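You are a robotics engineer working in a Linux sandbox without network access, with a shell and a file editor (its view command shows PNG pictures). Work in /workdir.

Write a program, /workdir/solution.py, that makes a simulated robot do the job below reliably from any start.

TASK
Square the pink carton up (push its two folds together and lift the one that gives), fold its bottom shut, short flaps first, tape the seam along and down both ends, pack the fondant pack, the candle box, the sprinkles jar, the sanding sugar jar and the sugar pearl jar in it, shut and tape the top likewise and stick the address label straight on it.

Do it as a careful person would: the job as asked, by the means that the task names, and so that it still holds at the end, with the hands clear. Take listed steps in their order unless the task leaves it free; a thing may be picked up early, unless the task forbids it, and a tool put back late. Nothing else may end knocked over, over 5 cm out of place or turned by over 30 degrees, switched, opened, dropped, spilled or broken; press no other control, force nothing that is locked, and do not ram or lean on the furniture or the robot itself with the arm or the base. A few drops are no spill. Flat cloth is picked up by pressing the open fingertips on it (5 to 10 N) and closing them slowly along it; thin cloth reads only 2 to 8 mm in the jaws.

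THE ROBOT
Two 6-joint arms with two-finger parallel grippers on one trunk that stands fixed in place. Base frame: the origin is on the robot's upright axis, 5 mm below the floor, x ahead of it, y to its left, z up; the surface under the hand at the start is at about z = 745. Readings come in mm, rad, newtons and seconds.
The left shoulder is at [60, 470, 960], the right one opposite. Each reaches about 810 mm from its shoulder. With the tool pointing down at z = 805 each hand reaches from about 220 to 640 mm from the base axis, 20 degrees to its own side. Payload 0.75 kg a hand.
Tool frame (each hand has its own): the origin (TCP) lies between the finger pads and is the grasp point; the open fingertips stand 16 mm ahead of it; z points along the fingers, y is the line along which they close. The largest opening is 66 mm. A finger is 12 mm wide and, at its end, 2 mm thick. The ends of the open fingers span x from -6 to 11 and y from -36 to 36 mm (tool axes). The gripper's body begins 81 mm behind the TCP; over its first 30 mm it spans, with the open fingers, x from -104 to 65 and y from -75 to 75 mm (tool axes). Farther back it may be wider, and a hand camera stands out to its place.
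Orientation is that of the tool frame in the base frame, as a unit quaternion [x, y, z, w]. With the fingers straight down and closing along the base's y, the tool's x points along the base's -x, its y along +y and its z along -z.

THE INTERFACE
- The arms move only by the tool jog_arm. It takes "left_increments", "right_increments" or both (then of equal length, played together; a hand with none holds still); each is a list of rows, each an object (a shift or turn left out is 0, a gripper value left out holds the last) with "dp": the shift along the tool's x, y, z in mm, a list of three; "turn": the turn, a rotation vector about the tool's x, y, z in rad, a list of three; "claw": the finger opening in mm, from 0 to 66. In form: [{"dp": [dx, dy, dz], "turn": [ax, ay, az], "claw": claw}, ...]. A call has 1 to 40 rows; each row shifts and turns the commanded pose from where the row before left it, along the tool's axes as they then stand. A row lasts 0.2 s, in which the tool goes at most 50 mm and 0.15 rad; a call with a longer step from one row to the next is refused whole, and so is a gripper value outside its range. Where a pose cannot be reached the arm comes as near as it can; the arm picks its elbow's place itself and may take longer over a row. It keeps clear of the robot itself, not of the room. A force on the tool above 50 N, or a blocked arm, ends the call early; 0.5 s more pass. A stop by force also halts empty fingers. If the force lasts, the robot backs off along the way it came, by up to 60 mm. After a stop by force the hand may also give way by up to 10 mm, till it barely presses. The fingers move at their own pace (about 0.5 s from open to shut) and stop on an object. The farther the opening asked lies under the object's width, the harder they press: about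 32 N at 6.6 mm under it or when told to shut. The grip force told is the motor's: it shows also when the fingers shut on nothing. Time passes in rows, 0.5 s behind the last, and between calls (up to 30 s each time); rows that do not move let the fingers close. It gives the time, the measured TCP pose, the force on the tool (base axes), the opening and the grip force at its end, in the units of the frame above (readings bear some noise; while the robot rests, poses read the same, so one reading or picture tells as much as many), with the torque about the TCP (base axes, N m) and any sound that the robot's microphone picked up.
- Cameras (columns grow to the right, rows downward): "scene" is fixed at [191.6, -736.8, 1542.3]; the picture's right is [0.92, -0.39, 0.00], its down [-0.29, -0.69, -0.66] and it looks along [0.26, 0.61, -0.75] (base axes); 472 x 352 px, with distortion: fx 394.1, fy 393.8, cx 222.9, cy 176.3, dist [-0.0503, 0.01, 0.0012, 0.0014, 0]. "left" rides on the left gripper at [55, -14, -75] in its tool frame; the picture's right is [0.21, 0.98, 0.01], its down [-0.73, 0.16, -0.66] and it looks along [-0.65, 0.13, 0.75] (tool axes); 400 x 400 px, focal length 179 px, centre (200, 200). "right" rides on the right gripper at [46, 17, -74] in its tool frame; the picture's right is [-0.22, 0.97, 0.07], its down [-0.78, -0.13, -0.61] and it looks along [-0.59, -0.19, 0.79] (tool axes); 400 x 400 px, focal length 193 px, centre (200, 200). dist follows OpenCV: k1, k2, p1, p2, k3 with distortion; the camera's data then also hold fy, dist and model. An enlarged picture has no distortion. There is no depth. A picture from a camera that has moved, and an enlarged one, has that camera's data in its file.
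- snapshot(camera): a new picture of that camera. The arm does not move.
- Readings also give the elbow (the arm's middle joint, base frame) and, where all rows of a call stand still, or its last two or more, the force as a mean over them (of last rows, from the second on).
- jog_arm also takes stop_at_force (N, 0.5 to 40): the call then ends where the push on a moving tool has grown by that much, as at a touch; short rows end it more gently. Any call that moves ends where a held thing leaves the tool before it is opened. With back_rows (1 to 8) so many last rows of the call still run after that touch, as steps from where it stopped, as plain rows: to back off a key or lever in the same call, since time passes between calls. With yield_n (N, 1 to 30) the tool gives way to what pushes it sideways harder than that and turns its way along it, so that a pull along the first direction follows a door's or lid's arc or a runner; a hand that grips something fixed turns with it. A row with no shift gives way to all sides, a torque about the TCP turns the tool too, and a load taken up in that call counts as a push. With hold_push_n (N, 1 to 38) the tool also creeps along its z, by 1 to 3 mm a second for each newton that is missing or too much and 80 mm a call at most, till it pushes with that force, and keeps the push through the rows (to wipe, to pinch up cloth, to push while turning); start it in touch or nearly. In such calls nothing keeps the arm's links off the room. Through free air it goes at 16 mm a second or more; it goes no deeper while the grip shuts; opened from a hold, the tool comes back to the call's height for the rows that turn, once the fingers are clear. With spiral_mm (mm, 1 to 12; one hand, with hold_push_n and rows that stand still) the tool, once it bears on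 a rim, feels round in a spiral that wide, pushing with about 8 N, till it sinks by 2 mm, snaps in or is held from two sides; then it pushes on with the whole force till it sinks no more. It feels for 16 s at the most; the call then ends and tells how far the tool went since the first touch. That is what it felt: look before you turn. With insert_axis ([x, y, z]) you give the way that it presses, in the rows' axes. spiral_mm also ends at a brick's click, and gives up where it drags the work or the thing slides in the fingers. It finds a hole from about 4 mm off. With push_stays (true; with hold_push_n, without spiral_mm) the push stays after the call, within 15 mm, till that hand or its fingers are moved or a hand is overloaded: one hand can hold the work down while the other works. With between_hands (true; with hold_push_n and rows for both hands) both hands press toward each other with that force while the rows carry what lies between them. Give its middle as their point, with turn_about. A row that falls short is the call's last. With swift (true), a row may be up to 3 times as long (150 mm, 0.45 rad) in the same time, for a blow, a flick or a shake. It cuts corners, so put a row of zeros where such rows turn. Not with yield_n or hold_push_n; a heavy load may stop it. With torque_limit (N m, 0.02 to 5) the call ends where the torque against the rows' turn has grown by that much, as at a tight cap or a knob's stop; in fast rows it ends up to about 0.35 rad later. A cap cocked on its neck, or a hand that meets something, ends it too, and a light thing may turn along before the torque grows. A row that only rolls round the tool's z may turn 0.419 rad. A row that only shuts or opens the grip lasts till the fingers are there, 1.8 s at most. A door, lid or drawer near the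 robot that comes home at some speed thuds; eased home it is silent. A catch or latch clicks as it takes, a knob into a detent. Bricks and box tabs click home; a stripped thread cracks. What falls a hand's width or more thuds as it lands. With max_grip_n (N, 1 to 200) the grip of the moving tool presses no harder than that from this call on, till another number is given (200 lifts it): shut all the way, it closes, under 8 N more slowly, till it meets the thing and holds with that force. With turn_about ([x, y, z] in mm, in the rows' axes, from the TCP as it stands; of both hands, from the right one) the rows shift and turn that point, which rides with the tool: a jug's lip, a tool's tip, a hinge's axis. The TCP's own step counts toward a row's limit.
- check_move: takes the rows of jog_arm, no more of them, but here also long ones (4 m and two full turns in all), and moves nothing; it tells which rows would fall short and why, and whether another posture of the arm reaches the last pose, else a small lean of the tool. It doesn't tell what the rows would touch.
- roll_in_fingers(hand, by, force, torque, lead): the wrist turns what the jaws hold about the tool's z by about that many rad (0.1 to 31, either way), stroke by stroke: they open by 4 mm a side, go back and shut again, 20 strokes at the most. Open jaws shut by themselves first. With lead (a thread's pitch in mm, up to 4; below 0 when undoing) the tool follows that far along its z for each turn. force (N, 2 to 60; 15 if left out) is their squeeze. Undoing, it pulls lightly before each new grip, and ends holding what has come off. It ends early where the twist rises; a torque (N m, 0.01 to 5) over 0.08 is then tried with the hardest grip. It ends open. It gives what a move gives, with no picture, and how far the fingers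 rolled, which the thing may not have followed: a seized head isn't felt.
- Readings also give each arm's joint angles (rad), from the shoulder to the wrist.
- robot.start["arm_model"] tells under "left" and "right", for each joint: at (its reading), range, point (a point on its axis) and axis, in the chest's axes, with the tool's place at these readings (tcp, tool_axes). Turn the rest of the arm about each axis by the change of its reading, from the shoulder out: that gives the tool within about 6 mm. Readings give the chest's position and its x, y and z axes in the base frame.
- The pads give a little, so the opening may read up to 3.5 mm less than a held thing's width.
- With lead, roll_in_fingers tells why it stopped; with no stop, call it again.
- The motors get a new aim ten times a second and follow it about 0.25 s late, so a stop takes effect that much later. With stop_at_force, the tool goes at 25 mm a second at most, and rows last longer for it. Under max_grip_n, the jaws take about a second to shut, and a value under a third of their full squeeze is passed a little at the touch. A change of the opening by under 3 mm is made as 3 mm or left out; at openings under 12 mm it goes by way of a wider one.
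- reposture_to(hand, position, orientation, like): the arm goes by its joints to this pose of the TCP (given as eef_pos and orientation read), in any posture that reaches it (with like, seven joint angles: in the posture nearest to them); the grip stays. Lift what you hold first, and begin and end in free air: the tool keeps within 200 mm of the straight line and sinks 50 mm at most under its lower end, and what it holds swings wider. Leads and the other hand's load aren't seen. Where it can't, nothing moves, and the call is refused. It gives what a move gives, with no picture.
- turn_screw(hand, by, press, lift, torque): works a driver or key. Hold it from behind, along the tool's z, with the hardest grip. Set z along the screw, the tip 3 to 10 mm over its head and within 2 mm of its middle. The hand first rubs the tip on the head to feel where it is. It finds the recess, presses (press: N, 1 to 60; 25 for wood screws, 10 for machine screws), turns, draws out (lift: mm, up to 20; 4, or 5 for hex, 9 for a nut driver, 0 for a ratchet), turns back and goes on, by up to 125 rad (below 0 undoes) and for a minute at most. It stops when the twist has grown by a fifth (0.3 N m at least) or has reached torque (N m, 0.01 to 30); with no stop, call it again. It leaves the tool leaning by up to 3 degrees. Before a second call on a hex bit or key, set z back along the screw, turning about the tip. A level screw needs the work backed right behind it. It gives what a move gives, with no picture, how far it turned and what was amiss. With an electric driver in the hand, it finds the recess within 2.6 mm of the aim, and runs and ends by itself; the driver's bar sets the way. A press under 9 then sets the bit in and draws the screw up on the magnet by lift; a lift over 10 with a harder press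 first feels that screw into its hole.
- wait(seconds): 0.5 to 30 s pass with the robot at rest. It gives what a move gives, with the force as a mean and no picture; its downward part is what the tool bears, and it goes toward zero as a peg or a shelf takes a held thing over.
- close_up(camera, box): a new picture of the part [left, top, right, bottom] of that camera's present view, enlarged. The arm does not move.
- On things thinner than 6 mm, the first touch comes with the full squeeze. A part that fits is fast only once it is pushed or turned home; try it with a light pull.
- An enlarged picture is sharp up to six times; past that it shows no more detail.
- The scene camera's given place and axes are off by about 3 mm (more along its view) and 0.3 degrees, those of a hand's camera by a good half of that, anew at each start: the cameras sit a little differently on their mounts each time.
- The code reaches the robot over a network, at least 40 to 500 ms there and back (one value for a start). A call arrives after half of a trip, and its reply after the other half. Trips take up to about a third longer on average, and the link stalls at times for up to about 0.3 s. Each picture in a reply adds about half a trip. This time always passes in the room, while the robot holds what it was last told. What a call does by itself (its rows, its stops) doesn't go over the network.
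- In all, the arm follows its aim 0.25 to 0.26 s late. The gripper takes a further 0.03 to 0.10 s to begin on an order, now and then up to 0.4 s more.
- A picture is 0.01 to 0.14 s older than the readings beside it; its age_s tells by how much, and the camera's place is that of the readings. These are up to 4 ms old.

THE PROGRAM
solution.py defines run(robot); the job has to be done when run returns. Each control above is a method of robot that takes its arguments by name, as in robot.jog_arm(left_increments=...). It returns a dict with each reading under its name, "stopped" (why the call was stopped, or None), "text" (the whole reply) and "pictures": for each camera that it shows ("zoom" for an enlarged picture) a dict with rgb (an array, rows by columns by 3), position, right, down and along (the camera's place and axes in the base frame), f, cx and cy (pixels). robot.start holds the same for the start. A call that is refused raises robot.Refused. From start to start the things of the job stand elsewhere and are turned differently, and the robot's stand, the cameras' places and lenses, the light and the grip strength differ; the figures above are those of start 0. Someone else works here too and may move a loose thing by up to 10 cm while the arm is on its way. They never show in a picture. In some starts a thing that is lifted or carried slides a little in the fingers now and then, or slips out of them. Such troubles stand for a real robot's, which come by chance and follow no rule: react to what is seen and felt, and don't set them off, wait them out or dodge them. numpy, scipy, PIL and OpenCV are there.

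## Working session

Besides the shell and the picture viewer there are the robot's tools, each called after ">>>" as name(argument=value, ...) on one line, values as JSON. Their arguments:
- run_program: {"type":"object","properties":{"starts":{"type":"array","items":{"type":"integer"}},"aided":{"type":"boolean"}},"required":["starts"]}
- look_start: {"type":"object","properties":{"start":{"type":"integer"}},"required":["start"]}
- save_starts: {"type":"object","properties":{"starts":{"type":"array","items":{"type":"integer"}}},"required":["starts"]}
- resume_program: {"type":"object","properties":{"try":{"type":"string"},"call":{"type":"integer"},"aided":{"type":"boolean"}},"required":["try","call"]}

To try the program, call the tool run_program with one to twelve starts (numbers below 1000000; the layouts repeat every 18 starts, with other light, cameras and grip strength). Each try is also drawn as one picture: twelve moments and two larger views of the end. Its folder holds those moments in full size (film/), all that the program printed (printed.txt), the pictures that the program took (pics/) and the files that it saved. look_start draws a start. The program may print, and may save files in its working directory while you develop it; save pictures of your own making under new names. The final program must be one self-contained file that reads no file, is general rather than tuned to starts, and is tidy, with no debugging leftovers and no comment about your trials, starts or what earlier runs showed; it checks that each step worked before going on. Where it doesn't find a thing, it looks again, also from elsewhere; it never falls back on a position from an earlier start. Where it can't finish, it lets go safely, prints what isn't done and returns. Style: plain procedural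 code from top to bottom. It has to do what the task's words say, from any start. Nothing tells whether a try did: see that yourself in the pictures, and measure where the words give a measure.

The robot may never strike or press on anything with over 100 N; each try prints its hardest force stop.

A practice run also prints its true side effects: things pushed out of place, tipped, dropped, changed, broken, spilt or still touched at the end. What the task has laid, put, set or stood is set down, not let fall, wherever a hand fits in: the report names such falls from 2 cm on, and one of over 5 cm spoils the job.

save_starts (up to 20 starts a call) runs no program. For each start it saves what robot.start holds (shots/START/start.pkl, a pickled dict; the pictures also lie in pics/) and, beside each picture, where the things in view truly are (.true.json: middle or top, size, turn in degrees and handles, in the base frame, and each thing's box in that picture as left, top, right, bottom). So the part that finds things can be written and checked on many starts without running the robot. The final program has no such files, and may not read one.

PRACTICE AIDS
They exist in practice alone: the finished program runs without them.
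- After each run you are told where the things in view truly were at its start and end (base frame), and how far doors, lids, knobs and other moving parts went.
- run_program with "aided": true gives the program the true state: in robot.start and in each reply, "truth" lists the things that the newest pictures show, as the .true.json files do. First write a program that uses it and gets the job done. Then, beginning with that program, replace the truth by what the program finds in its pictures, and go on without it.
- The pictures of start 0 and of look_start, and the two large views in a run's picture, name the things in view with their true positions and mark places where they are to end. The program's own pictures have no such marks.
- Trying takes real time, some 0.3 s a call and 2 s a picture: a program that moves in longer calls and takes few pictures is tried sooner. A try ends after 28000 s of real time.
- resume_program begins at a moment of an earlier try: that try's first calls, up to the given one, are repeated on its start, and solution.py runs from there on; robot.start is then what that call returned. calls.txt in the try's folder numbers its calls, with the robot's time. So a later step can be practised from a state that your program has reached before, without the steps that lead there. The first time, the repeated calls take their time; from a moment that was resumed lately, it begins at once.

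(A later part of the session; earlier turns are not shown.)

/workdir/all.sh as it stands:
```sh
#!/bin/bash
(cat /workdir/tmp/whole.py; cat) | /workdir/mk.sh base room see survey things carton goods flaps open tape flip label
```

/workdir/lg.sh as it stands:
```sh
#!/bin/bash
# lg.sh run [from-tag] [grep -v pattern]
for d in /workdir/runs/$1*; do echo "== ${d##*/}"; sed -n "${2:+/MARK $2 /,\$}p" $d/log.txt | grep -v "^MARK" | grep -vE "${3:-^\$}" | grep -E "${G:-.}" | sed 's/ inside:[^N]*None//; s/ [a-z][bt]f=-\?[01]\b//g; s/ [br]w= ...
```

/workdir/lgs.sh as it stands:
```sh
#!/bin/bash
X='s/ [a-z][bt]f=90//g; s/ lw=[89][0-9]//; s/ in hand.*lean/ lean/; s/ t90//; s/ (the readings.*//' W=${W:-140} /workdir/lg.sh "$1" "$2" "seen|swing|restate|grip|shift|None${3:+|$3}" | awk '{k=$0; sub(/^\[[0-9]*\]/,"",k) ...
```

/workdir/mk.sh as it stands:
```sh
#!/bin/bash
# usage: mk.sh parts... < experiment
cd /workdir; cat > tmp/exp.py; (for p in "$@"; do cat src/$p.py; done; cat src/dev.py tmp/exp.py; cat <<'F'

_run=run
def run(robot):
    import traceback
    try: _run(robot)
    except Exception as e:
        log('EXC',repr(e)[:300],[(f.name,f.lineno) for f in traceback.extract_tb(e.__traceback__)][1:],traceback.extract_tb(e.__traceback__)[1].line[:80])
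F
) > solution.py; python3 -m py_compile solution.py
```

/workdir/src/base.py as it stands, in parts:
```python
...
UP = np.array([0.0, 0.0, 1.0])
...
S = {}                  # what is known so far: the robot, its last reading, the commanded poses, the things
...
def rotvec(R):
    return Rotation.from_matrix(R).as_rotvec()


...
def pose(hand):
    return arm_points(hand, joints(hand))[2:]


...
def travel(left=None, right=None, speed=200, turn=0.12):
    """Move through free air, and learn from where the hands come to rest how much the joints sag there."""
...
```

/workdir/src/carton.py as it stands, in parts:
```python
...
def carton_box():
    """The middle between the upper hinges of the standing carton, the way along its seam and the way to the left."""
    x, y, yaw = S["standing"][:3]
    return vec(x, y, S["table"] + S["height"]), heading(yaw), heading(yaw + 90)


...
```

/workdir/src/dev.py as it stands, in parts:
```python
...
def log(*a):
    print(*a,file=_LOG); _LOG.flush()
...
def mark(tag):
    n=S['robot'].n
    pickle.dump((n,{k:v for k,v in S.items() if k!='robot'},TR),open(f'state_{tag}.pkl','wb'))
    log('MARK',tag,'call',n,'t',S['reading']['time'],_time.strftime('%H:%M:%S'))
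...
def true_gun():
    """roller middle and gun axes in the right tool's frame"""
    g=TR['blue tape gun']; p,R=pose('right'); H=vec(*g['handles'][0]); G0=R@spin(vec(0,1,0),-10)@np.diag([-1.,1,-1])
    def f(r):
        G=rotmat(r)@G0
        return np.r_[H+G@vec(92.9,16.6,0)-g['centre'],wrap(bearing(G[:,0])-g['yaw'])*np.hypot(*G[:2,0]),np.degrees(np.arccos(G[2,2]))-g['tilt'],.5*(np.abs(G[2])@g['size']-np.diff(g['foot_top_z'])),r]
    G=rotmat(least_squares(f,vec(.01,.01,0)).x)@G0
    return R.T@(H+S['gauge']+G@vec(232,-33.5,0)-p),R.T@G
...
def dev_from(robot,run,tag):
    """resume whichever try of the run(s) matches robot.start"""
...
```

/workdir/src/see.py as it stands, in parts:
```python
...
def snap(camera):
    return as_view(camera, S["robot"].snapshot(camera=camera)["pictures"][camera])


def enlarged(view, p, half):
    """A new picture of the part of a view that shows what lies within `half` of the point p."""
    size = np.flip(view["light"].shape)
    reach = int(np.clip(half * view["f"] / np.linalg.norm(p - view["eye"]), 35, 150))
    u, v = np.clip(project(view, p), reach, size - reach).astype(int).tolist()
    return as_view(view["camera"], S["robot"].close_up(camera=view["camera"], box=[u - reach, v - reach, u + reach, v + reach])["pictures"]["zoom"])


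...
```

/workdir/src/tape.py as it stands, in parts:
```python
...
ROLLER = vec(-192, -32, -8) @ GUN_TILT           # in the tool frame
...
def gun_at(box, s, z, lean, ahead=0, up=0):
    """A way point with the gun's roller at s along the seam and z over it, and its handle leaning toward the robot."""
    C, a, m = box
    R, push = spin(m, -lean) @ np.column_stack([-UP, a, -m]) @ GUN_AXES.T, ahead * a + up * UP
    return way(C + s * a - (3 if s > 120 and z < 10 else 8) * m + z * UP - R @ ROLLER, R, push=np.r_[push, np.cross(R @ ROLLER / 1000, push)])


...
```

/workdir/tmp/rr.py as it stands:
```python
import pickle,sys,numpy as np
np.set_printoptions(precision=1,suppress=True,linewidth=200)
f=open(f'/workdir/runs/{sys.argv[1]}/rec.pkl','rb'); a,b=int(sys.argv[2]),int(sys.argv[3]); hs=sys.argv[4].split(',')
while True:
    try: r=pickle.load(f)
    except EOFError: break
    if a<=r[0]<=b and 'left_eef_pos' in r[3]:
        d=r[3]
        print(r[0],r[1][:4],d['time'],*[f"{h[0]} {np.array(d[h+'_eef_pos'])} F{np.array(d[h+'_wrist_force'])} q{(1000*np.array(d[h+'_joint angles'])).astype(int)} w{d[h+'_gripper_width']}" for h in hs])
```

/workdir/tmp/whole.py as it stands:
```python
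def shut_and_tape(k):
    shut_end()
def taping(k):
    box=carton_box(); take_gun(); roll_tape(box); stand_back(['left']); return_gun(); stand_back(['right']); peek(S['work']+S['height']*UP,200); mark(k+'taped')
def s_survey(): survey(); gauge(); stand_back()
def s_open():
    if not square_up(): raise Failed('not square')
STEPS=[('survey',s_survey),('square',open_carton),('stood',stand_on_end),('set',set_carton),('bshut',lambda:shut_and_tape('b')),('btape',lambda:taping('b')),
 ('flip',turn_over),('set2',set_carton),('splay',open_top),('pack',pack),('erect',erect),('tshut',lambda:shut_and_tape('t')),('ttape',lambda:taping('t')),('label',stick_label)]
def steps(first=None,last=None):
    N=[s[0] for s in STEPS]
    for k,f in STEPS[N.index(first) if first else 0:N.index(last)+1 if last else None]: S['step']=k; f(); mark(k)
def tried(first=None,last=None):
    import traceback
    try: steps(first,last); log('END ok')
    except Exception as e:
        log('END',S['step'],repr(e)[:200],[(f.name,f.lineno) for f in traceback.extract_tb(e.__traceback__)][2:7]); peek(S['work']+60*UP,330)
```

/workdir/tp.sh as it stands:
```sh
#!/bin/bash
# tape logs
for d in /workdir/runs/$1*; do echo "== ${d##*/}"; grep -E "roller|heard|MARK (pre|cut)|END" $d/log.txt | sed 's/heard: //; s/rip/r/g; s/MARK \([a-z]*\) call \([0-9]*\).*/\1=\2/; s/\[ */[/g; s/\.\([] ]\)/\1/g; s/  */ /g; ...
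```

>>> run_program(starts=[2,3,7,9,10,11,12], aided=true)

```text
start 2: the program ran to its end; ended at 238 s after 143 calls; force stops 0; side effects: none; picture: runs/118_start2/film.png
truly, at the start (base frame, mm): pink carton middle [354.0, -135.0, 741.0], turned -96.0 degrees; fondant pack middle [385.0, 251.0, 756.0], turned -107.0 degrees; pink carton inside top [309.0, -130.0, 818.0], turned -96.0 degrees; candle box middle [335.0, 92.0, 752.0], turned -175.0 degrees; sprinkles jar middle [454.0, 344.0, 773.0], turned 17.0 degrees; sanding sugar jar middle [473.0, 228.0, 773.0], turned 97.0 degrees; sugar pearl jar middle [448.0, 120.0, 773.0], turned -7.0 degrees; address label middle [573.0, 160.0, 815.0], turned -107.0 degrees; pink carton left wall middle [357.0, -100.0, 748.0], turned to 2.0 degrees (shut 90.0, open 0.0); pink carton left bottom flap middle [272.0, -91.0, 748.0], turned to 0.0 degrees (shut 90.0, open 0.0); label feeder middle [598.0, 152.0, 777.0], turned -107.0 degrees; pink carton left top flap middle [442.0, -108.0, 748.0], turned to 0.0 degrees (shut 90.0, open 0.0); pink carton front bottom flap middle [265.0, -126.0, 741.0], turned to 0.0 degrees (shut 90.0, open 0.0); pink carton front top flap middle [442.0, -143.0, 741.0], turned to 0.0 degrees (shut 90.0, open 0.0); pink carton back wall middle [339.0, -284.0, 751.0], turned to 178.0 degrees (shut 90.0, open 0.0); pink carton back bottom flap middle [250.0, -275.0, 751.0], turned to 0.0 degrees (shut 90.0, open 0.0)
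truly, at the end (base frame, mm): pink carton middle [362.0, -129.0, 741.0], turned -95.0 degrees; fondant pack middle [385.0, 251.0, 756.0], turned -107.0 degrees; pink carton inside top [317.0, -125.0, 818.0], turned -95.0 degrees; candle box middle [321.0, 344.0, 752.0], turned 120.0 degrees; sprinkles jar middle [454.0, 344.0, 773.0], turned 17.0 degrees; sanding sugar jar middle [473.0, 228.0, 773.0], turned 97.0 degrees; sugar pearl jar middle [301.0, 241.0, 773.0], turned -8.0 degrees; address label middle [573.0, 160.0, 815.0], turned -107.0 degrees; pink carton back bottom flap middle [259.0, -270.0, 751.0], turned to 0.0 degrees (shut 90.0, open 0.0); pink carton back wall middle [348.0, -279.0, 751.0], turned to 178.0 degrees (shut 90.0, open 0.0); pink carton back top flap middle [436.0, -287.0, 750.0], turned to 0.5 degrees (shut 90.0, open 0.0); blue tape gun middle [477.0, -517.0, 769.0], turned -41.0 degrees; pink carton front bottom flap middle [273.0, -121.0, 741.0], turned to 0.0 degrees (shut 90.0, open 0.0); label feeder middle [598.0, 152.0, 777.0], turned -107.0 degrees; pink carton left bottom flap middle [281.0, -86.0, 748.0], turned to 0.0 degrees (shut 90.0, open 0.0); pink carton left wall middle [365.0, -95.0, 748.0], turned to 2.0 degrees (shut 90.0, open 0.0)
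truly, parts that move: pink carton left wall turns from 90 (shut) to 0 (open) degrees: 2 at the start, 2 to 2 on the way, 2 at the end; pink carton left bottom flap turns from 90 (shut) to 0 (open) degrees: 0 at the start, 0 to 0 on the way, 0 at the end; pink carton left top flap turns from 90 (shut) to 0 (open) degrees: 0 at the start, -0.2 to 0 on the way, -0.2 at the end; pink carton front bottom flap turns from 90 (shut) to 0 (open) degrees: 0 at the start, 0 to 0 on the way, 0 at the end; pink carton front top flap turns from 90 (shut) to 0 (open) degrees: 0 at the start, 0 to 0.5 on the way, 0.5 at the end; pink carton back wall turns from 90 (shut) to 0 (open) degrees: 178 at the start, 178 to 178 on the way, 178 at the end; pink carton back bottom flap turns from 90 (shut) to 0 (open) degrees: 0 at the start, 0 to 0 on the way, 0 at the end; pink carton back top flap turns from 90 (shut) to 0 (open) degrees: 0 at the start, 0 to 0.5 on the way, 0.5 at the end

start 3: the program ran to its end; ended at 346 s after 208 calls; force stops 0; side effects: order carton back bottom is still touched; order carton front bottom is still touched; order gun is still touched; picture: runs/118_start3/film.png
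truly, at the start (base frame, mm): pink carton middle [387.0, -174.0, 737.0], turned -60.0 degrees; fondant pack middle [299.0, 43.0, 752.0], turned 70.0 degrees; pink carton inside top [348.0, -196.0, 814.0], turned -60.0 degrees; candle box middle [336.0, 198.0, 748.0], turned -94.0 degrees; sprinkles jar middle [394.0, 181.0, 772.0], turned 176.0 degrees; sanding sugar jar middle [403.0, 18.0, 772.0], turned 20.0 degrees; sugar pearl jar middle [532.0, -29.0, 772.0], turned 3.0 degrees; address label middle [538.0, 110.0, 811.0], turned -71.0 degrees; pink carton left bottom flap middle [296.0, -186.0, 744.0], turned to 0.0 degrees (shut 90.0, open 0.0); pink carton left wall middle [369.0, -143.0, 744.0], turned to 2.0 degrees (shut 90.0, open 0.0); pink carton front bottom flap middle [310.0, -218.0, 737.0], turned to 0.0 degrees (shut 90.0, open 0.0); label feeder middle [562.0, 119.0, 773.0], turned -71.0 degrees; pink carton left top flap middle [443.0, -101.0, 744.0], turned to 0.0 degrees (shut 90.0, open 0.0); pink carton front top flap middle [464.0, -129.0, 737.0], turned to 0.0 degrees (shut 90.0, open 0.0); pink carton back bottom flap middle [385.0, -348.0, 747.0], turned to 0.0 degrees (shut 90.0, open 0.0); pink carton back wall middle [462.0, -304.0, 747.0], turned to 178.0 degrees (shut 90.0, open 0.0)
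truly, at the end (base frame, mm): pink carton middle [405.0, -243.0, 862.0], turned -12.0 degrees; fondant pack middle [420.0, 271.0, 752.0], turned 91.0 degrees; pink carton inside top [421.0, -168.0, 906.0], turned -12.0 degrees; candle box middle [336.0, 198.0, 748.0], turned -94.0 degrees; sprinkles jar middle [394.0, 181.0, 772.0], turned 176.0 degrees; sanding sugar jar middle [251.0, 195.0, 772.0], turned 50.0 degrees; address label middle [538.0, 110.0, 811.0], turned -71.0 degrees; pink carton left wall middle [315.0, -145.0, 862.0], turned to 87.4 degrees (shut 90.0, open 0.0); pink carton left bottom flap middle [352.0, -155.0, 909.0], turned to 90.0 degrees (shut 90.0, open 0.0); blue tape gun middle [615.0, -196.0, 1020.0], turned 114.0 degrees; pink carton back bottom flap middle [436.0, -132.0, 912.0], turned to 90.3 degrees (shut 90.0, open 0.0); pink carton front bottom flap middle [413.0, -206.0, 912.0], turned to 90.3 degrees (shut 90.0, open 0.0); pink carton left top flap middle [315.0, -145.0, 777.0], turned to -0.1 degrees (shut 90.0, open 0.0); pink carton back wall middle [444.0, -94.0, 862.0], turned to 92.6 degrees (shut 90.0, open 0.0); pink carton back top flap middle [442.0, -100.0, 773.0], turned to 8.6 degrees (shut 90.0, open 0.0); pink carton right bottom flap middle [497.0, -183.0, 908.0], turned to 90.2 degrees (shut 90.0, open 0.0)
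truly, parts that move: pink carton left bottom flap turns from 90 (shut) to 0 (open) degrees: 0 at the start, -0.3 to 105.4 on the way, 90 at the end; pink carton left wall turns from 90 (shut) to 0 (open) degrees: 2 at the start, 2 to 135 on the way, 87.4 at the end; pink carton front bottom flap turns from 90 (shut) to 0 (open) degrees: 0 at the start, -3.3 to 90.4 on the way, 90.3 at the end; pink carton left top flap turns from 90 (shut) to 0 (open) degrees: 0 at the start, -0.1 to 0 on the way, -0.1 at the end; pink carton front top flap turns from 90 (shut) to 0 (open) degrees: 0 at the start, -6.3 to 2.1 on the way, -6.2 at the end; pink carton back bottom flap turns from 90 (shut) to 0 (open) degrees: 0 at the start, -2.7 to 90.3 on the way, 90.3 at the end; pink carton back wall turns from 90 (shut) to 0 (open) degrees: 178 at the start, 45 to 178 on the way, 92.6 at the end; pink carton right bottom flap turns from 90 (shut) to 0 (open) degrees: -0 at the start, -0 to 156.1 on the way, 90.2 at the end

start 7: the program ran to its end; ended at 214 s after 130 calls; force stops 0; side effects: none; picture: runs/118_start7/film.png
truly, at the start (base frame, mm): pink carton middle [411.0, -173.0, 744.0], turned -92.0 degrees; fondant pack middle [413.0, 122.0, 758.0], turned -153.0 degrees; pink carton inside top [367.0, -172.0, 820.0], turned -92.0 degrees; candle box middle [309.0, 223.0, 754.0], turned 11.0 degrees; sprinkles jar middle [503.0, 12.0, 779.0], turned -62.0 degrees; sanding sugar jar middle [394.0, 273.0, 779.0], turned 174.0 degrees; sugar pearl jar middle [382.0, 28.0, 779.0], turned -52.0 degrees; address label middle [533.0, 121.0, 817.0], turned -92.0 degrees; pink carton left wall middle [412.0, -138.0, 750.0], turned to 2.0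 degrees (shut 90.0, open 0.0); pink carton left bottom flap middle [327.0, -135.0, 750.0], turned to 0.0 degrees (shut 90.0, open 0.0); pink carton front bottom flap middle [322.0, -170.0, 744.0], turned to 0.0 degrees (shut 90.0, open 0.0); pink carton left top flap middle [497.0, -141.0, 750.0], turned to 0.0 degrees (shut 90.0, open 0.0); pink carton front top flap middle [500.0, -176.0, 744.0], turned to 0.0 degrees (shut 90.0, open 0.0); pink carton back wall middle [406.0, -323.0, 753.0], turned to 178.0 degrees (shut 90.0, open 0.0); pink carton back bottom flap middle [317.0, -320.0, 753.0], turned to 0.0 degrees (shut 90.0, open 0.0); pink carton back top flap middle [495.0, -326.0, 753.0], turned to 0.0 degrees (shut 90.0, open 0.0)
truly, at the end (base frame, mm): pink carton middle [377.0, -158.0, 744.0], turned -83.0 degrees; fondant pack middle [413.0, 122.0, 758.0], turned -153.0 degrees; pink carton inside top [333.0, -164.0, 820.0], turned -83.0 degrees; candle box middle [309.0, 223.0, 754.0], turned 11.0 degrees; sprinkles jar middle [503.0, 12.0, 779.0], turned -62.0 degrees; sanding sugar jar middle [394.0, 273.0, 779.0], turned 174.0 degrees; sugar pearl jar middle [295.0, 294.0, 779.0], turned 9.0 degrees; address label middle [533.0, 121.0, 817.0], turned -92.0 degrees; pink carton back bottom flap middle [308.0, -318.0, 753.0], turned to 0.0 degrees (shut 90.0, open 0.0); pink carton back wall middle [396.0, -307.0, 753.0], turned to 178.0 degrees (shut 90.0, open 0.0); pink carton front bottom flap middle [289.0, -170.0, 744.0], turned to 0.0 degrees (shut 90.0, open 0.0); blue tape gun middle [414.0, -555.0, 771.0], turned -5.0 degrees; pink carton right top flap middle [485.0, -331.0, 746.0], turned to 0.0 degrees (shut 90.0, open 0.0); pink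 carton back top flap middle [485.0, -296.0, 753.0], turned to 0.0 degrees (shut 90.0, open 0.0); pink carton left bottom flap middle [289.0, -134.0, 750.0], turned to 0.0 degrees (shut 90.0, open 0.0); label feeder middle [559.0, 120.0, 779.0], turned -92.0 degrees
truly, parts that move: pink carton left wall turns from 90 (shut) to 0 (open) degrees: 2 at the start, 2 to 2 on the way, 2 at the end; pink carton left bottom flap turns from 90 (shut) to 0 (open) degrees: 0 at the start, 0 to 0 on the way, 0 at the end; pink carton front bottom flap turns from 90 (shut) to 0 (open) degrees: 0 at the start, 0 to 0 on the way, 0 at the end; pink carton left top flap turns from 90 (shut) to 0 (open) degrees: 0 at the start, 0 to 0 on the way, 0 at the end; pink carton front top flap turns from 90 (shut) to 0 (open) degrees: 0 at the start, 0 to 0 on the way, 0 at the end; pink carton back wall turns from 90 (shut) to 0 (open) degrees: 178 at the start, 178 to 178 on the way, 178 at the end; pink carton back bottom flap turns from 90 (shut) to 0 (open) degrees: 0 at the start, 0 to 0 on the way, 0 at the end; pink carton back top flap turns from 90 (shut) to 0 (open) degrees: 0 at the start, 0 to 0 on the way, 0 at the end

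start 9: the program ran to its end; ended at 250 s after 145 calls; force stops 0; side effects: order carton back bottom is still touched; order carton front bottom is still touched; picture: runs/118_start9/film.png
truly, at the start (base frame, mm): pink carton middle [425.0, -63.0, 740.0], turned -88.0 degrees; fondant pack middle [375.0, 172.0, 755.0], turned -84.0 degrees; pink carton inside top [380.0, -64.0, 817.0], turned -88.0 degrees; candle box middle [498.0, 151.0, 751.0], turned 51.0 degrees; sprinkles jar middle [570.0, 39.0, 773.0], turned 97.0 degrees; sanding sugar jar middle [391.0, 341.0, 773.0], turned 51.0 degrees; sugar pearl jar middle [522.0, 279.0, 773.0], turned 36.0 degrees; address label middle [623.0, 199.0, 814.0], turned -99.0 degrees; pink carton left bottom flap middle [339.0, -31.0, 747.0], turned to 0.0 degrees (shut 90.0, open 0.0); pink carton front bottom flap middle [336.0, -66.0, 740.0], turned to 0.0 degrees (shut 90.0, open 0.0); pink carton back bottom flap middle [341.0, -216.0, 750.0], turned to 0.0 degrees (shut 90.0, open 0.0); pink carton left wall middle [423.0, -28.0, 747.0], turned to 2.0 degrees (shut 90.0, open 0.0); pink carton back wall middle [430.0, -213.0, 750.0], turned to 178.0 degrees (shut 90.0, open 0.0); pink carton left top flap middle [508.0, -25.0, 747.0], turned to 0.0 degrees (shut 90.0, open 0.0); pink carton front top flap middle [513.0, -60.0, 740.0], turned to 0.0 degrees (shut 90.0, open 0.0); pink carton back top flap middle [519.0, -209.0, 750.0], turned to 0.0 degrees (shut 90.0, open 0.0)
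truly, at the end (base frame, mm): pink carton middle [427.0, -234.0, 865.0], turned -8.0 degrees; fondant pack middle [321.0, 218.0, 755.0], turned -32.0 degrees; pink carton inside top [437.0, -158.0, 910.0], turned -8.0 degrees; candle box middle [498.0, 151.0, 751.0], turned 51.0 degrees; sprinkles jar middle [579.0, 37.0, 773.0], turned 103.0 degrees; sanding sugar jar middle [391.0, 341.0, 773.0], turned 51.0 degrees; sugar pearl jar middle [522.0, 279.0, 773.0], turned 36.0 degrees; address label middle [623.0, 199.0, 814.0], turned -99.0 degrees; pink carton left bottom flap middle [365.0, -148.0, 912.0], turned to 90.0 degrees (shut 90.0, open 0.0); pink carton back bottom flap middle [444.0, -120.0, 916.0], turned to 90.3 degrees (shut 90.0, open 0.0); pink carton front bottom flap middle [432.0, -196.0, 916.0], turned to 90.3 degrees (shut 90.0, open 0.0); pink carton right bottom flap middle [511.0, -167.0, 912.0], turned to 90.0 degrees (shut 90.0, open 0.0); pink carton left wall middle [327.0, -143.0, 865.0], turned to 89.4 degrees (shut 90.0, open 0.0); pink carton back wall middle [449.0, -82.0, 865.0], turned to 90.6 degrees (shut 90.0, open 0.0); pink carton right wall middle [549.0, -172.0, 865.0], turned to 89.4 degrees (shut 90.0, open 0.0); pink carton left top flap middle [327.0, -143.0, 780.0], turned to -0.0 degrees (shut 90.0, open 0.0)
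truly, parts that move: pink carton left bottom flap turns from 90 (shut) to 0 (open) degrees: 0 at the start, -0.6 to 104.3 on the way, 90 at the end; pink carton front bottom flap turns from 90 (shut) to 0 (open) degrees: 0 at the start, -1.5 to 90.3 on the way, 90.3 at the end; pink carton back bottom flap turns from 90 (shut) to 0 (open) degrees: 0 at the start, -3.1 to 90.3 on the way, 90.3 at the end; pink carton left wall turns from 90 (shut) to 0 (open) degrees: 2 at the start, 2 to 135 on the way, 89.4 at the end; pink carton back wall turns from 90 (shut) to 0 (open) degrees: 178 at the start, 45 to 178 on the way, 90.6 at the end; pink carton left top flap turns from 90 (shut) to 0 (open) degrees: 0 at the start, 0 to 0 on the way, -0 at the end; pink carton front top flap turns from 90 (shut) to 0 (open) degrees: 0 at the start, -1 to 1.3 on the way, -0.8 at the end; pink carton back top flap turns from 90 (shut) to 0 (open) degrees: 0 at the start, -0.4 to 3.1 on the way, -0.2 at the end

start 10: the program ran to its end; ended at 294 s after 135 calls; force stops 0; side effects: order sprinkles was dropped, not set down; sprinkles jar was let fall 8 cm into its place; picture: runs/118_start10/film.png
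truly, at the start (base frame, mm): pink carton middle [330.0, -201.0, 743.0], turned -78.0 degrees; fondant pack middle [323.0, 197.0, 757.0], turned 49.0 degrees; pink carton inside top [287.0, -211.0, 819.0], turned -78.0 degrees; candle box middle [306.0, 61.0, 753.0], turned -154.0 degrees; sprinkles jar middle [407.0, -33.0, 778.0], turned 4.0 degrees; sanding sugar jar middle [307.0, -49.0, 778.0], turned -102.0 degrees; sugar pearl jar middle [388.0, 42.0, 778.0], turned 39.0 degrees; address label middle [443.0, 152.0, 816.0], turned -95.0 degrees; pink carton back top flap middle [449.0, -329.0, 752.0], turned to 0.0 degrees (shut 90.0, open 0.0); pink carton right top flap middle [453.0, -364.0, 745.0], turned to -0.0 degrees (shut 90.0, open 0.0); label feeder middle [469.0, 150.0, 778.0], turned -95.0 degrees; pink carton back wall middle [362.0, -348.0, 752.0], turned to 178.0 degrees (shut 90.0, open 0.0); pink carton right wall middle [370.0, -382.0, 745.0], turned to 2.0 degrees (shut 90.0, open 0.0); pink carton back bottom flap middle [275.0, -367.0, 752.0], turned to 0.0 degrees (shut 90.0, open 0.0); pink carton right bottom flap middle [287.0, -400.0, 745.0], turned to -0.0 degrees (shut 90.0, open 0.0); leaflet middle [656.0, -181.0, 874.0], turned -81.0 degrees
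truly, at the end (base frame, mm): pink carton middle [330.0, -201.0, 743.0], turned -78.0 degrees; fondant pack middle [323.0, 197.0, 757.0], turned 49.0 degrees; pink carton inside top [287.0, -211.0, 819.0], turned -78.0 degrees; candle box middle [306.0, 61.0, 753.0], turned -154.0 degrees; sprinkles jar middle [346.0, -60.0, 763.0], turned -62.0 degrees; sanding sugar jar middle [254.0, 216.0, 778.0], turned -73.0 degrees; sugar pearl jar middle [323.0, 285.0, 778.0], turned 54.0 degrees; address label middle [443.0, 152.0, 816.0], turned -95.0 degrees; pink carton back bottom flap middle [275.0, -367.0, 752.0], turned to 0.0 degrees (shut 90.0, open 0.0); pink carton right bottom flap middle [287.0, -400.0, 745.0], turned to -0.0 degrees (shut 90.0, open 0.0); pink carton back wall middle [362.0, -348.0, 752.0], turned to 178.0 degrees (shut 90.0, open 0.0); pink carton right wall middle [370.0, -382.0, 745.0], turned to 2.0 degrees (shut 90.0, open 0.0); label feeder middle [469.0, 150.0, 778.0], turned -95.0 degrees; pink carton front bottom flap middle [243.0, -220.0, 743.0], turned to 0.0 degrees (shut 90.0, open 0.0); pink carton back top flap middle [449.0, -329.0, 752.0], turned to 0.0 degrees (shut 90.0, open 0.0); pink carton left bottom flap middle [240.0, -185.0, 749.0], turned to 0.0 degrees (shut 90.0, open 0.0)
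truly, parts that move: pink carton back top flap turns from 90 (shut) to 0 (open) degrees: 0 at the start, 0 to 0 on the way, 0 at the end; pink carton right top flap turns from 90 (shut) to 0 (open) degrees: -0 at the start, -0 to -0 on the way, -0 at the end; pink carton back wall turns from 90 (shut) to 0 (open) degrees: 178 at the start, 178 to 178 on the way, 178 at the end; pink carton right wall turns from 90 (shut) to 0 (open) degrees: 2 at the start, 2 to 2 on the way, 2 at the end; pink carton back bottom flap turns from 90 (shut) to 0 (open) degrees: 0 at the start, 0 to 0 on the way, 0 at the end; pink carton right bottom flap turns from 90 (shut) to 0 (open) degrees: -0 at the start, -0 to -0 on the way, -0 at the end; pink carton front bottom flap turns from 90 (shut) to 0 (open) degrees: 0 at the start, 0 to 0 on the way, 0 at the end; pink carton left bottom flap turns from 90 (shut) to 0 (open) degrees: 0 at the start, 0 to 0 on the way, 0 at the end

start 11: the program ran to its end; ended at 350 s after 215 calls; force stops 0; side effects: order carton back bottom is still touched; order carton front bottom is still touched; order gun is still touched; picture: runs/118_start11/film.png
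truly, at the start (base frame, mm): pink carton middle [394.0, -224.0, 737.0], turned -74.0 degrees; fondant pack middle [418.0, 166.0, 751.0], turned -23.0 degrees; pink carton inside top [351.0, -236.0, 813.0], turned -74.0 degrees; candle box middle [319.0, -23.0, 747.0], turned -115.0 degrees; sprinkles jar middle [515.0, -62.0, 767.0], turned 27.0 degrees; sanding sugar jar middle [628.0, -68.0, 767.0], turned 148.0 degrees; sugar pearl jar middle [419.0, -7.0, 767.0], turned 147.0 degrees; address label middle [549.0, 87.0, 810.0], turned -110.0 degrees; pink carton back wall middle [435.0, -368.0, 746.0], turned to 178.0 degrees (shut 90.0, open 0.0); pink carton back bottom flap middle [350.0, -393.0, 746.0], turned to 0.0 degrees (shut 90.0, open 0.0); pink carton right wall middle [445.0, -402.0, 739.0], turned to 2.0 degrees (shut 90.0, open 0.0); pink carton right bottom flap middle [363.0, -425.0, 739.0], turned to -0.0 degrees (shut 90.0, open 0.0); pink carton back top flap middle [521.0, -344.0, 746.0], turned to 0.0 degrees (shut 90.0, open 0.0); pink carton front bottom flap middle [308.0, -249.0, 737.0], turned to 0.0 degrees (shut 90.0, open 0.0); pink carton left wall middle [384.0, -190.0, 743.0], turned to 2.0 degrees (shut 90.0, open 0.0); label feeder middle [574.0, 78.0, 772.0], turned -110.0 degrees
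truly, at the end (base frame, mm): pink carton middle [414.0, -239.0, 861.0], turned -10.0 degrees; fondant pack middle [418.0, 166.0, 751.0], turned -23.0 degrees; pink carton inside top [427.0, -164.0, 906.0], turned -10.0 degrees; candle box middle [545.0, 224.0, 747.0], turned -89.0 degrees; sprinkles jar middle [326.0, 196.0, 767.0], turned 73.0 degrees; sanding sugar jar middle [628.0, -68.0, 767.0], turned 148.0 degrees; sugar pearl jar middle [423.0, 248.0, 767.0], turned 177.0 degrees; address label middle [549.0, 87.0, 810.0], turned -110.0 degrees; pink carton left wall middle [320.0, -144.0, 861.0], turned to 87.5 degrees (shut 90.0, open 0.0); pink carton left bottom flap middle [358.0, -153.0, 908.0], turned to 90.0 degrees (shut 90.0, open 0.0); blue tape gun middle [626.0, -182.0, 1020.0], turned 102.0 degrees; pink carton back bottom flap middle [440.0, -127.0, 912.0], turned to 90.3 degrees (shut 90.0, open 0.0); pink carton front bottom flap middle [420.0, -202.0, 912.0], turned to 90.3 degrees (shut 90.0, open 0.0); pink carton left top flap middle [320.0, -144.0, 776.0], turned to 0.0 degrees (shut 90.0, open 0.0); pink carton back wall middle [447.0, -89.0, 861.0], turned to 92.5 degrees (shut 90.0, open 0.0); pink carton back top flap middle [447.0, -92.0, 773.0], turned to 3.9 degrees (shut 90.0, open 0.0)
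truly, parts that move: pink carton back wall turns from 90 (shut) to 0 (open) degrees: 178 at the start, 45 to 178 on the way, 92.5 at the end; pink carton back bottom flap turns from 90 (shut) to 0 (open) degrees: 0 at the start, -0.4 to 90.3 on the way, 90.3 at the end; pink carton right wall turns from 90 (shut) to 0 (open) degrees: 2 at the start, 2 to 135 on the way, 87.5 at the end; pink carton right bottom flap turns from 90 (shut) to 0 (open) degrees: -0 at the start, -0 to 155.5 on the way, 90.2 at the end; pink carton back top flap turns from 90 (shut) to 0 (open) degrees: 0 at the start, -0.1 to 6.9 on the way, 3.9 at the end; pink carton front bottom flap turns from 90 (shut) to 0 (open) degrees: 0 at the start, -1.4 to 90.3 on the way, 90.3 at the end; pink carton left wall turns from 90 (shut) to 0 (open) degrees: 2 at the start, 2 to 135 on the way, 87.5 at the end; pink carton left bottom flap turns from 90 (shut) to 0 (open) degrees: 0 at the start, 0 to 105.1 on the way, 90 at the end

start 12: the program ran to its end; ended at 307 s after 204 calls; force stops 0; side effects: order carton back bottom is still touched; order gun is still touched; picture: runs/118_start12/film.png
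truly, at the start (base frame, mm): fondant pack middle [287.0, 55.0, 759.0], turned -98.0 degrees; pink carton inside top [417.0, -257.0, 821.0], turned 12.0 degrees; candle box middle [417.0, 138.0, 754.0], turned 78.0 degrees; sprinkles jar middle [345.0, 232.0, 776.0], turned -41.0 degrees; sanding sugar jar middle [465.0, 9.0, 776.0], turned -91.0 degrees; sugar pearl jar middle [488.0, 251.0, 776.0], turned 85.0 degrees; address label middle [573.0, 36.0, 817.0], turned -93.0 degrees; pink carton left wall middle [373.0, -221.0, 750.0], turned to 2.0 degrees (shut 90.0, open 0.0); pink carton left top flap middle [356.0, -138.0, 750.0], turned to 0.0 degrees (shut 90.0, open 0.0); pink carton left bottom flap middle [391.0, -304.0, 750.0], turned to 0.0 degrees (shut 90.0, open 0.0); pink carton front top flap middle [389.0, -127.0, 744.0], turned to 0.0 degrees (shut 90.0, open 0.0); pink carton front bottom flap middle [426.0, -301.0, 744.0], turned to 0.0 degrees (shut 90.0, open 0.0); label feeder middle [599.0, 35.0, 780.0], turned -93.0 degrees; pink carton back top flap middle [536.0, -96.0, 753.0], turned to 0.0 degrees (shut 90.0, open 0.0); pink carton back wall middle [554.0, -183.0, 753.0], turned to 178.0 degrees (shut 90.0, open 0.0); pink carton back bottom flap middle [572.0, -270.0, 753.0], turned to 0.0 degrees (shut 90.0, open 0.0)
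truly, at the end (base frame, mm): pink carton middle [404.0, -229.0, 869.0], turned -9.0 degrees; pink carton inside top [416.0, -153.0, 913.0], turned -9.0 degrees; candle box middle [417.0, 138.0, 754.0], turned 78.0 degrees; sprinkles jar middle [345.0, 232.0, 776.0], turned -41.0 degrees; sanding sugar jar middle [340.0, 150.0, 776.0], turned -137.0 degrees; sugar pearl jar middle [488.0, 251.0, 776.0], turned 85.0 degrees; address label middle [573.0, 36.0, 817.0], turned -93.0 degrees; pink carton back wall middle [426.0, -76.0, 869.0], turned to 89.2 degrees (shut 90.0, open 0.0); pink carton back bottom flap middle [420.0, -114.0, 919.0], turned to 90.3 degrees (shut 90.0, open 0.0); blue tape gun middle [206.0, -126.0, 991.0], turned -17.0 degrees; pink carton left bottom flap middle [342.0, -140.0, 915.0], turned to 90.0 degrees (shut 90.0, open 0.0); pink carton left wall middle [304.0, -135.0, 869.0], turned to 90.8 degrees (shut 90.0, open 0.0); pink carton front bottom flap middle [410.0, -191.0, 919.0], turned to 90.3 degrees (shut 90.0, open 0.0); pink carton back top flap middle [426.0, -77.0, 780.0], turned to 0.4 degrees (shut 90.0, open 0.0); pink carton right bottom flap middle [487.0, -165.0, 915.0], turned to 90.1 degrees (shut 90.0, open 0.0); pink carton left top flap middle [304.0, -135.0, 784.0], turned to -0.0 degrees (shut 90.0, open 0.0)
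truly, parts that move: pink carton left wall turns from 90 (shut) to 0 (open) degrees: 2 at the start, 2 to 135 on the way, 90.8 at the end; pink carton left top flap turns from 90 (shut) to 0 (open) degrees: 0 at the start, 0 to 0 on the way, -0 at the end; pink carton left bottom flap turns from 90 (shut) to 0 (open) degrees: 0 at the start, -0.3 to 104.2 on the way, 90 at the end; pink carton front top flap turns from 90 (shut) to 0 (open) degrees: 0 at the start, -0.7 to 1.4 on the way, -0.5 at the end; pink carton front bottom flap turns from 90 (shut) to 0 (open) degrees: 0 at the start, -1.5 to 90.3 on the way, 90.3 at the end; pink carton back top flap turns from 90 (shut) to 0 (open) degrees: 0 at the start, -0.8 to 1.9 on the way, 0.4 at the end; pink carton back wall turns from 90 (shut) to 0 (open) degrees: 178 at the start, 45 to 178 on the way, 89.2 at the end; pink carton back bottom flap turns from 90 (shut) to 0 (open) degrees: 0 at the start, -1 to 90.4 on the way, 90.3 at the end
```

```bash
cd /workdir && G="END|EXC|stopped|thud" W=200 ./lg.sh 118; for k in 2 7 9 3 11 12; do G="press|slid |\] carton \[[^ ]* +[^ ]* +[^ ]*\]" ./lg.sh 118_start$k survey | grep -v "^survey\|END" | sed 's/ err.*//; s/ w6.*//; s/| r p\[[^]]*\]//; s/^\[[0-9]*\] //' | uniq | head -8 | paste -sd' '; done; for k in 3 11 12; do ./tp.sh 118_start$k | sed 's/ skew[^[]*/ /' | grep -v END; done
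```

```text
== 118_start10
 [70] stopped in row 4 (left hand): the held thing left the tool; the commanded pose is now the measured one
END square Failed('no room could be made on the table') [('open_carton', 1488), ('lay_out', 1422), ('clear', 1069)]
survey=37 
== 118_start11
END btape Failed("the tape did not stick to the carton's end") [('<lambda>', 1889), ('taping', 1885), ('roll_tape', 1633), ('tape_wall', 1618)]
survey=37 square=113 stood=120 set=131 far=144 fork=148 right=152 out=154 bshut=181 pre=190 
== 118_start12
END btape Failed("the tape did not stick to the carton's end") [('<lambda>', 1889), ('taping', 1885), ('roll_tape', 1647), ('tape_wall', 1618)]
survey=37 square=87 stood=93 set=104 far=117 fork=121 right=125 out=127 bshut=152 pre=161 anchor=186 
== 118_start2
END square Failed('the flat carton could not be slid into reach') [('open_carton', 1488), ('lay_out', 1431)]
survey=38 
== 118_start3
END btape Failed("the tape did not stick to the carton's end") [('<lambda>', 1889), ('taping', 1885), ('roll_tape', 1633), ('tape_wall', 1618)]
survey=38 square=102 stood=108 set=134 far=147 fork=151 right=155 out=157 bshut=183 pre=193 
== 118_start7
END square Failed('the flat carton could not be slid into reach') [('open_carton', 1488), ('lay_out', 1431)]
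survey=37 
== 118_start9
END bshut Failed('the carton does not stand as it should') [('<lambda>', 1889), ('shut_and_tape', 1883), ('shut_end', 1330), ('hold_seam', 1312), ('locate_carton', 913)]
survey=37 square=89 stood=95 set=106 far=119 fork=123 right=127 out=129 
== 118_start2 press  e[-1 -1 -1] F[-3 -3 21] slid  e[0 -1 -1] F[-7 -2 16] press  e[0 -1 -1] F[2 2 21] slid  e[1 -2 0] F[0 3 14] press  e[-1 -1 -1] F[0 0 22] slid  e[2 0 -1] F[-2 4 17] press  e[-1 0 -1] F[2 5 19]
== 118_start7 press  e[1 0 -1] F[-11 -8 21] slid  e[-1 9 -1] F[5 0 12] press  e[-1 0 -1] F[-4 -1 19] slid  e[2 0 -1] F[4 -2 12] press  e[2 0 -1] F[-9 -8 17] slid  e[0 13 -1] F[6 2 9] press  e[-1 0 -1] F[0 2 22]
== 118_start9 press  e[1 3 -1] F[0 3 19] slid  e[8 -13 -1] F[4 8 9]
== 118_start3 press  e[1 -1 0] F[-6 -4 21] slid  e[7 -3 1] F[-1 -14 17]
== 118_start11 press  e[0 0 0] F[-10 -5 22] slid  e[0 4 0] F[-3 -7 17]
== 118_start12 press  e[-1 -1 0] F[0 0 18] slid  e[1 -9 0] F[-5 -3 11]
== 118_start3
Mz -0.11 mv [-0 -0] R [136.5 31.9 -40.4] lean -8.5 
pre=193
Mz -0.53 mv [-0 -0] R [127.8 29.6 -56.4] lean -6.5 
Mz -0.95 mv [-0 -1] R [128 30.6 -57.2] lean -5.8 
Mz -0.98 mv [-0 -1] R [128 30.6 -57.2] lean -5.8 
Mz -0.85 mv [-0 -1] R [127.8 31.9 -47.7] lean -5.7 
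Mz -1.03 mv [-0 -1] R [127.9 33.6 -44.2] lean -5.9 
Mz -0.99 mv [-0 -1] R [127.7 32.8 -37.3] lean -6.0 
Mz -0.96 mv [-0 -1] R [127.8 32.7 -24.4] lean -5.9 
== 118_start11
Mz -0.11 mv [0 -1] R [141.4 63 -26.1] lean -7.9 
pre=190
Mz -0.23 mv [-0 -1] R [128.8 57.2 -35.6] lean -6.8 
Mz -0.60 mv [-0 -1] R [130.4 58.2 -40.5] lean -4.9 
Mz -0.60 mv [-0 -1] R [130.3 57.7 -40.6] lean -4.9 
Mz -0.62 mv [-0 -1] R [129.4 56.6 -42.6] lean -5.4 
Mz -0.65 mv [-0 -1] R [130 57.7 -43.2] lean -5.5 
Mz -0.67 mv [-0 -2] R [128.7 59.5 -42.9] lean -6.2 
Mz -0.75 mv [-0 -2] R [129.1 59.5 -43.4] lean -6.0 
Mz -0.80 mv [-0 -2] R [129.7 56.6 -45.2] lean -6.1 
Mz -0.93 mv [-0 -2] R [129.7 59 -45.4] lean -6.1 
Mz -0.58 mv [-0 -1] R [129.2 58.2 -40.2] lean -6.9 
Mz -0.63 mv [-0 -1] R [129.9 58.5 -29.5] lean -6.5 
Mz -0.58 mv [-0 -1] R [130.8 58.7 -16.5] lean -6.5 
== 118_start12
Mz -0.09 mv [-0 -0] R [145.6 -15.5 -34.4] lean -6.6 
pre=161
Mz -0.43 mv [-0 0] R [127.5 -15 -40.4] lean -6.6 
Mz -0.90 mv [-0 0] R [128.3 -14.7 -42 ] lean -6.2 
Mz -0.97 mv [-0 0] R [128.5 -12.5 -42.4] lean -6.1 
Mz -0.72 mv [-0 0] R [128 -9.5 -30.4] lean -6.1 
Mz -0.99 mv [-0 0] R [127.8 -10.7 -28.6] lean -6.7 [170] r
Mz -0.95 mv [-0 0] R [127.5 -8.8 -21.8] lean -6.7 
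Mz -0.97 mv [-0 0] R [127.6 -10.2 -20.6] lean -6.8 
Mz -0.89 mv [-0 0] R [127 -6 -9] lean -6.9 [176] r
Mz 0.04 mv [-0 0] R [132.5 -12.1 28.6] lean -4.5 
Mz 0.18 mv [0 0] R [46.1 -16 18.2] lean 2.2 [181] r, r
Mz 0.17 mv [-1 1] R [44.7 -15.3 17.5] lean 1.8 
Mz 0.38 mv [-1 1] R [-132.5 -22.5 -14 ] lean 57.6 [187] r, snap
Mz 0.72 mv [-0 1] R [-128.7 -19 -13.9] lean 56.0 
Mz 0.94 mv [-0 1] R [-128 -19.4 -17.4] lean 54.8 
Mz 1.07 mv [-0 1] R [-129 -19.4 -19.4] lean 54.1 
Mz 0.96 mv [-0 1] R [-128.4 -21 -29.9] lean 54.3 
Mz 1.07 mv [-0 1] R [-129.4 -22.6 -40.7] lean 53.6 
Mz 0.95 mv [-0 1] R [-128.6 -23.1 -48.8] lean 53.9 
Mz 1.11 mv [0 2] R [-128.9 -21.5 -50.3] lean 53.8 
```

```bash
cd /workdir && ./lgs.sh 118_start9 out | tail -5; ./lg.sh 118_start10 survey | sed -n '/\[6[0-9]\]/,$p' | head -12; python3 tmp/rr.py 118_start10 67 71 left; ./all.sh <<'E'
def run(robot):
    dev_from(robot,'118_start','pre'); box=carton_box()
    for k,pl in enumerate(((160,60,-5),(60,50,0))):
        travel(right=gun_at(box,*pl),speed=80)
        for c in ('right','left','scene'): v=snap(c)
        enlarged(v,pose('right')[0]-60*UP,190); P,G=true_gun(); log(S['robot'].n,P-ROLLER,np.degrees(rotvec(G@np.diag([-1.,1,-1])))); mark(f'g{k}')
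E
```

```text
[144] carton [439 -156 -8 90 90 92 90 91] err [1.2 0.7 -0 ] 89 in 0.91 out 0.07 [14 35 51]
[144] TRUE carton:[427 -234 865] y-8
[144] carton [439 -156 -8 90 90 92 90 91] err [1.2 0.7 -0 ] 89 in 0.91 out 0.07 [14 35 51]
END bshut Failed('the carton does not stand as it should') [('<lambda>', 1889), ('shut_and_tape', 1883), ('shut_end', 1330), ('hold_seam', 1
survey=37 square=89 stood=95 set=106 far=119 fork=123 right=127 out=129 
[65] seen red jar [407 -32 -90] err [-0.2 0.5 0 ] sc 0.76 [0.1 0.1] [204 37]
[68] grip red jar | l p[410 -32 811] e[3 -1 0] F[-6 7 2] w42.6
shift red jar left 36 [395.6 293.3 811.3]
 [70] stopped in row 4 (left hand): the held thing left the tool; the commanded pose is now the measured one
[71] put | l p[397 292 869] e[0 0 0] F[0 0 3] w0.0
[74] seen red jar [306 -131 -90] err [-40.9 -71.4 0 ] sc 0.03 [0.4 1.3] [0 42]
[81] seen red jar [301 -61 -90] err [-45.9 -1.7 0 ] sc 0.18 [0.3 0.5] [0 0 58 0]
[86] seen red jar [288 -55 -90] err [-58.8 4.4 0 ] sc 0.22 [0.3 0.3] [56 0]
[91] seen red jar [293 -65 -90] err [-53.9 -5.8 0 ] sc 0.21 [0.2 0.2] [66 0]
[93] restate left [-2 -18 49 16 -36 -5] [0 -22 -7 1 0 -3]
[95] grip red jar | l p[291 -64 811] e[-1 1 0] F[-3 5 1] w0.0
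[101] seen red jar [284 -56 -90] err [-62.6 3.5 0 ] sc 0.24 [0.3 0.3] [57 0]
67 jog_ 148.1 l [410.2 -30.9 811.5] F[-9.5 11.1  1.9] q[ 939  843    0 1129   94  805 -182] w65.9
68 jog_ 151.1 l [411.6 -32.2 812. ] F[-6.7  7.4  2.5] q[ 937  845    0 1126   98  801 -187] w42.6
69 jog_ 152.7 l [408.4 -28.8 853.2] F[ 0.  -0.7 -7.1] q[ 937  780    0 1098   93  913 -178] w42.6
70 jog_ 155.8 l [430.6  30.7 913.4] F[-1.1  0.9  0.3] q[ 860  592    0 1229   35  977   -5] w0.0
71 jog_ 158.9 l [396.  294.1 868.2] F[ 0.9 -0.6  3.9] q[ 559   96    0 2192 -284  541  784] w0.0
```

>>> resume_program(try="118_start3", call=193, aided=true)

```text
start 3: the program ran to its end; ended at 343 s after 10 calls; force stops 0; side effects: order carton back bottom is still touched; order carton front bottom is still touched; order gun is still touched; picture: runs/119_start3/film.png
truly, at the start (base frame, mm): pink carton middle [387.0, -174.0, 737.0], turned -60.0 degrees; fondant pack middle [299.0, 43.0, 752.0], turned 70.0 degrees; pink carton inside top [348.0, -196.0, 814.0], turned -60.0 degrees; candle box middle [336.0, 198.0, 748.0], turned -94.0 degrees; sprinkles jar middle [394.0, 181.0, 772.0], turned 176.0 degrees; sanding sugar jar middle [403.0, 18.0, 772.0], turned 20.0 degrees; sugar pearl jar middle [532.0, -29.0, 772.0], turned 3.0 degrees; address label middle [538.0, 110.0, 811.0], turned -71.0 degrees; pink carton left bottom flap middle [296.0, -186.0, 744.0], turned to 0.0 degrees (shut 90.0, open 0.0); pink carton left wall middle [369.0, -143.0, 744.0], turned to 2.0 degrees (shut 90.0, open 0.0); pink carton front bottom flap middle [310.0, -218.0, 737.0], turned to 0.0 degrees (shut 90.0, open 0.0); label feeder middle [562.0, 119.0, 773.0], turned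 -71.0 degrees; pink carton left top flap middle [443.0, -101.0, 744.0], turned to 0.0 degrees (shut 90.0, open 0.0); pink carton front top flap middle [464.0, -129.0, 737.0], turned to 0.0 degrees (shut 90.0, open 0.0); pink carton back bottom flap middle [385.0, -348.0, 747.0], turned to 0.0 degrees (shut 90.0, open 0.0); pink carton back wall middle [462.0, -304.0, 747.0], turned to 178.0 degrees (shut 90.0, open 0.0)
truly, at the end (base frame, mm): pink carton middle [405.0, -243.0, 862.0], turned -12.0 degrees; fondant pack middle [420.0, 271.0, 752.0], turned 91.0 degrees; pink carton inside top [421.0, -168.0, 906.0], turned -12.0 degrees; candle box middle [336.0, 198.0, 748.0], turned -94.0 degrees; sprinkles jar middle [394.0, 181.0, 772.0], turned 176.0 degrees; address label middle [538.0, 110.0, 811.0], turned -71.0 degrees; pink carton left wall middle [315.0, -145.0, 862.0], turned to 87.4 degrees (shut 90.0, open 0.0); pink carton left bottom flap middle [352.0, -154.0, 909.0], turned to 90.0 degrees (shut 90.0, open 0.0); blue tape gun middle [531.0, -184.0, 1080.0], turned 82.0 degrees; pink carton back bottom flap middle [436.0, -131.0, 912.0], turned to 90.3 degrees (shut 90.0, open 0.0); pink carton front bottom flap middle [413.0, -206.0, 912.0], turned to 90.3 degrees (shut 90.0, open 0.0); pink carton left top flap middle [315.0, -145.0, 777.0], turned to -0.1 degrees (shut 90.0, open 0.0); pink carton back wall middle [444.0, -94.0, 861.0], turned to 92.6 degrees (shut 90.0, open 0.0); pink carton back top flap middle [442.0, -100.0, 773.0], turned to 8.7 degrees (shut 90.0, open 0.0); pink carton right bottom flap middle [497.0, -182.0, 908.0], turned to 90.2 degrees (shut 90.0, open 0.0); pink carton front top flap middle [405.0, -245.0, 773.0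], turned to -2.6 degrees (shut 90.0, open 0.0)
truly, parts that move: pink carton left bottom flap turns from 90 (shut) to 0 (open) degrees: 0 at the start, -0.3 to 105.4 on the way, 90 at the end; pink carton left wall turns from 90 (shut) to 0 (open) degrees: 2 at the start, 2 to 135 on the way, 87.4 at the end; pink carton front bottom flap turns from 90 (shut) to 0 (open) degrees: 0 at the start, -3.3 to 90.4 on the way, 90.3 at the end; pink carton left top flap turns from 90 (shut) to 0 (open) degrees: 0 at the start, -0.1 to 0 on the way, -0.1 at the end; pink carton front top flap turns from 90 (shut) to 0 (open) degrees: 0 at the start, -6.3 to 2.1 on the way, -2.6 at the end; pink carton back bottom flap turns from 90 (shut) to 0 (open) degrees: 0 at the start, -2.7 to 90.3 on the way, 90.3 at the end; pink carton back wall turns from 90 (shut) to 0 (open) degrees: 178 at the start, 45 to 178 on the way, 92.6 at the end; pink carton right bottom flap turns from 90 (shut) to 0 (open) degrees: -0 at the start, -0 to 156.1 on the way, 90.2 at the end
```

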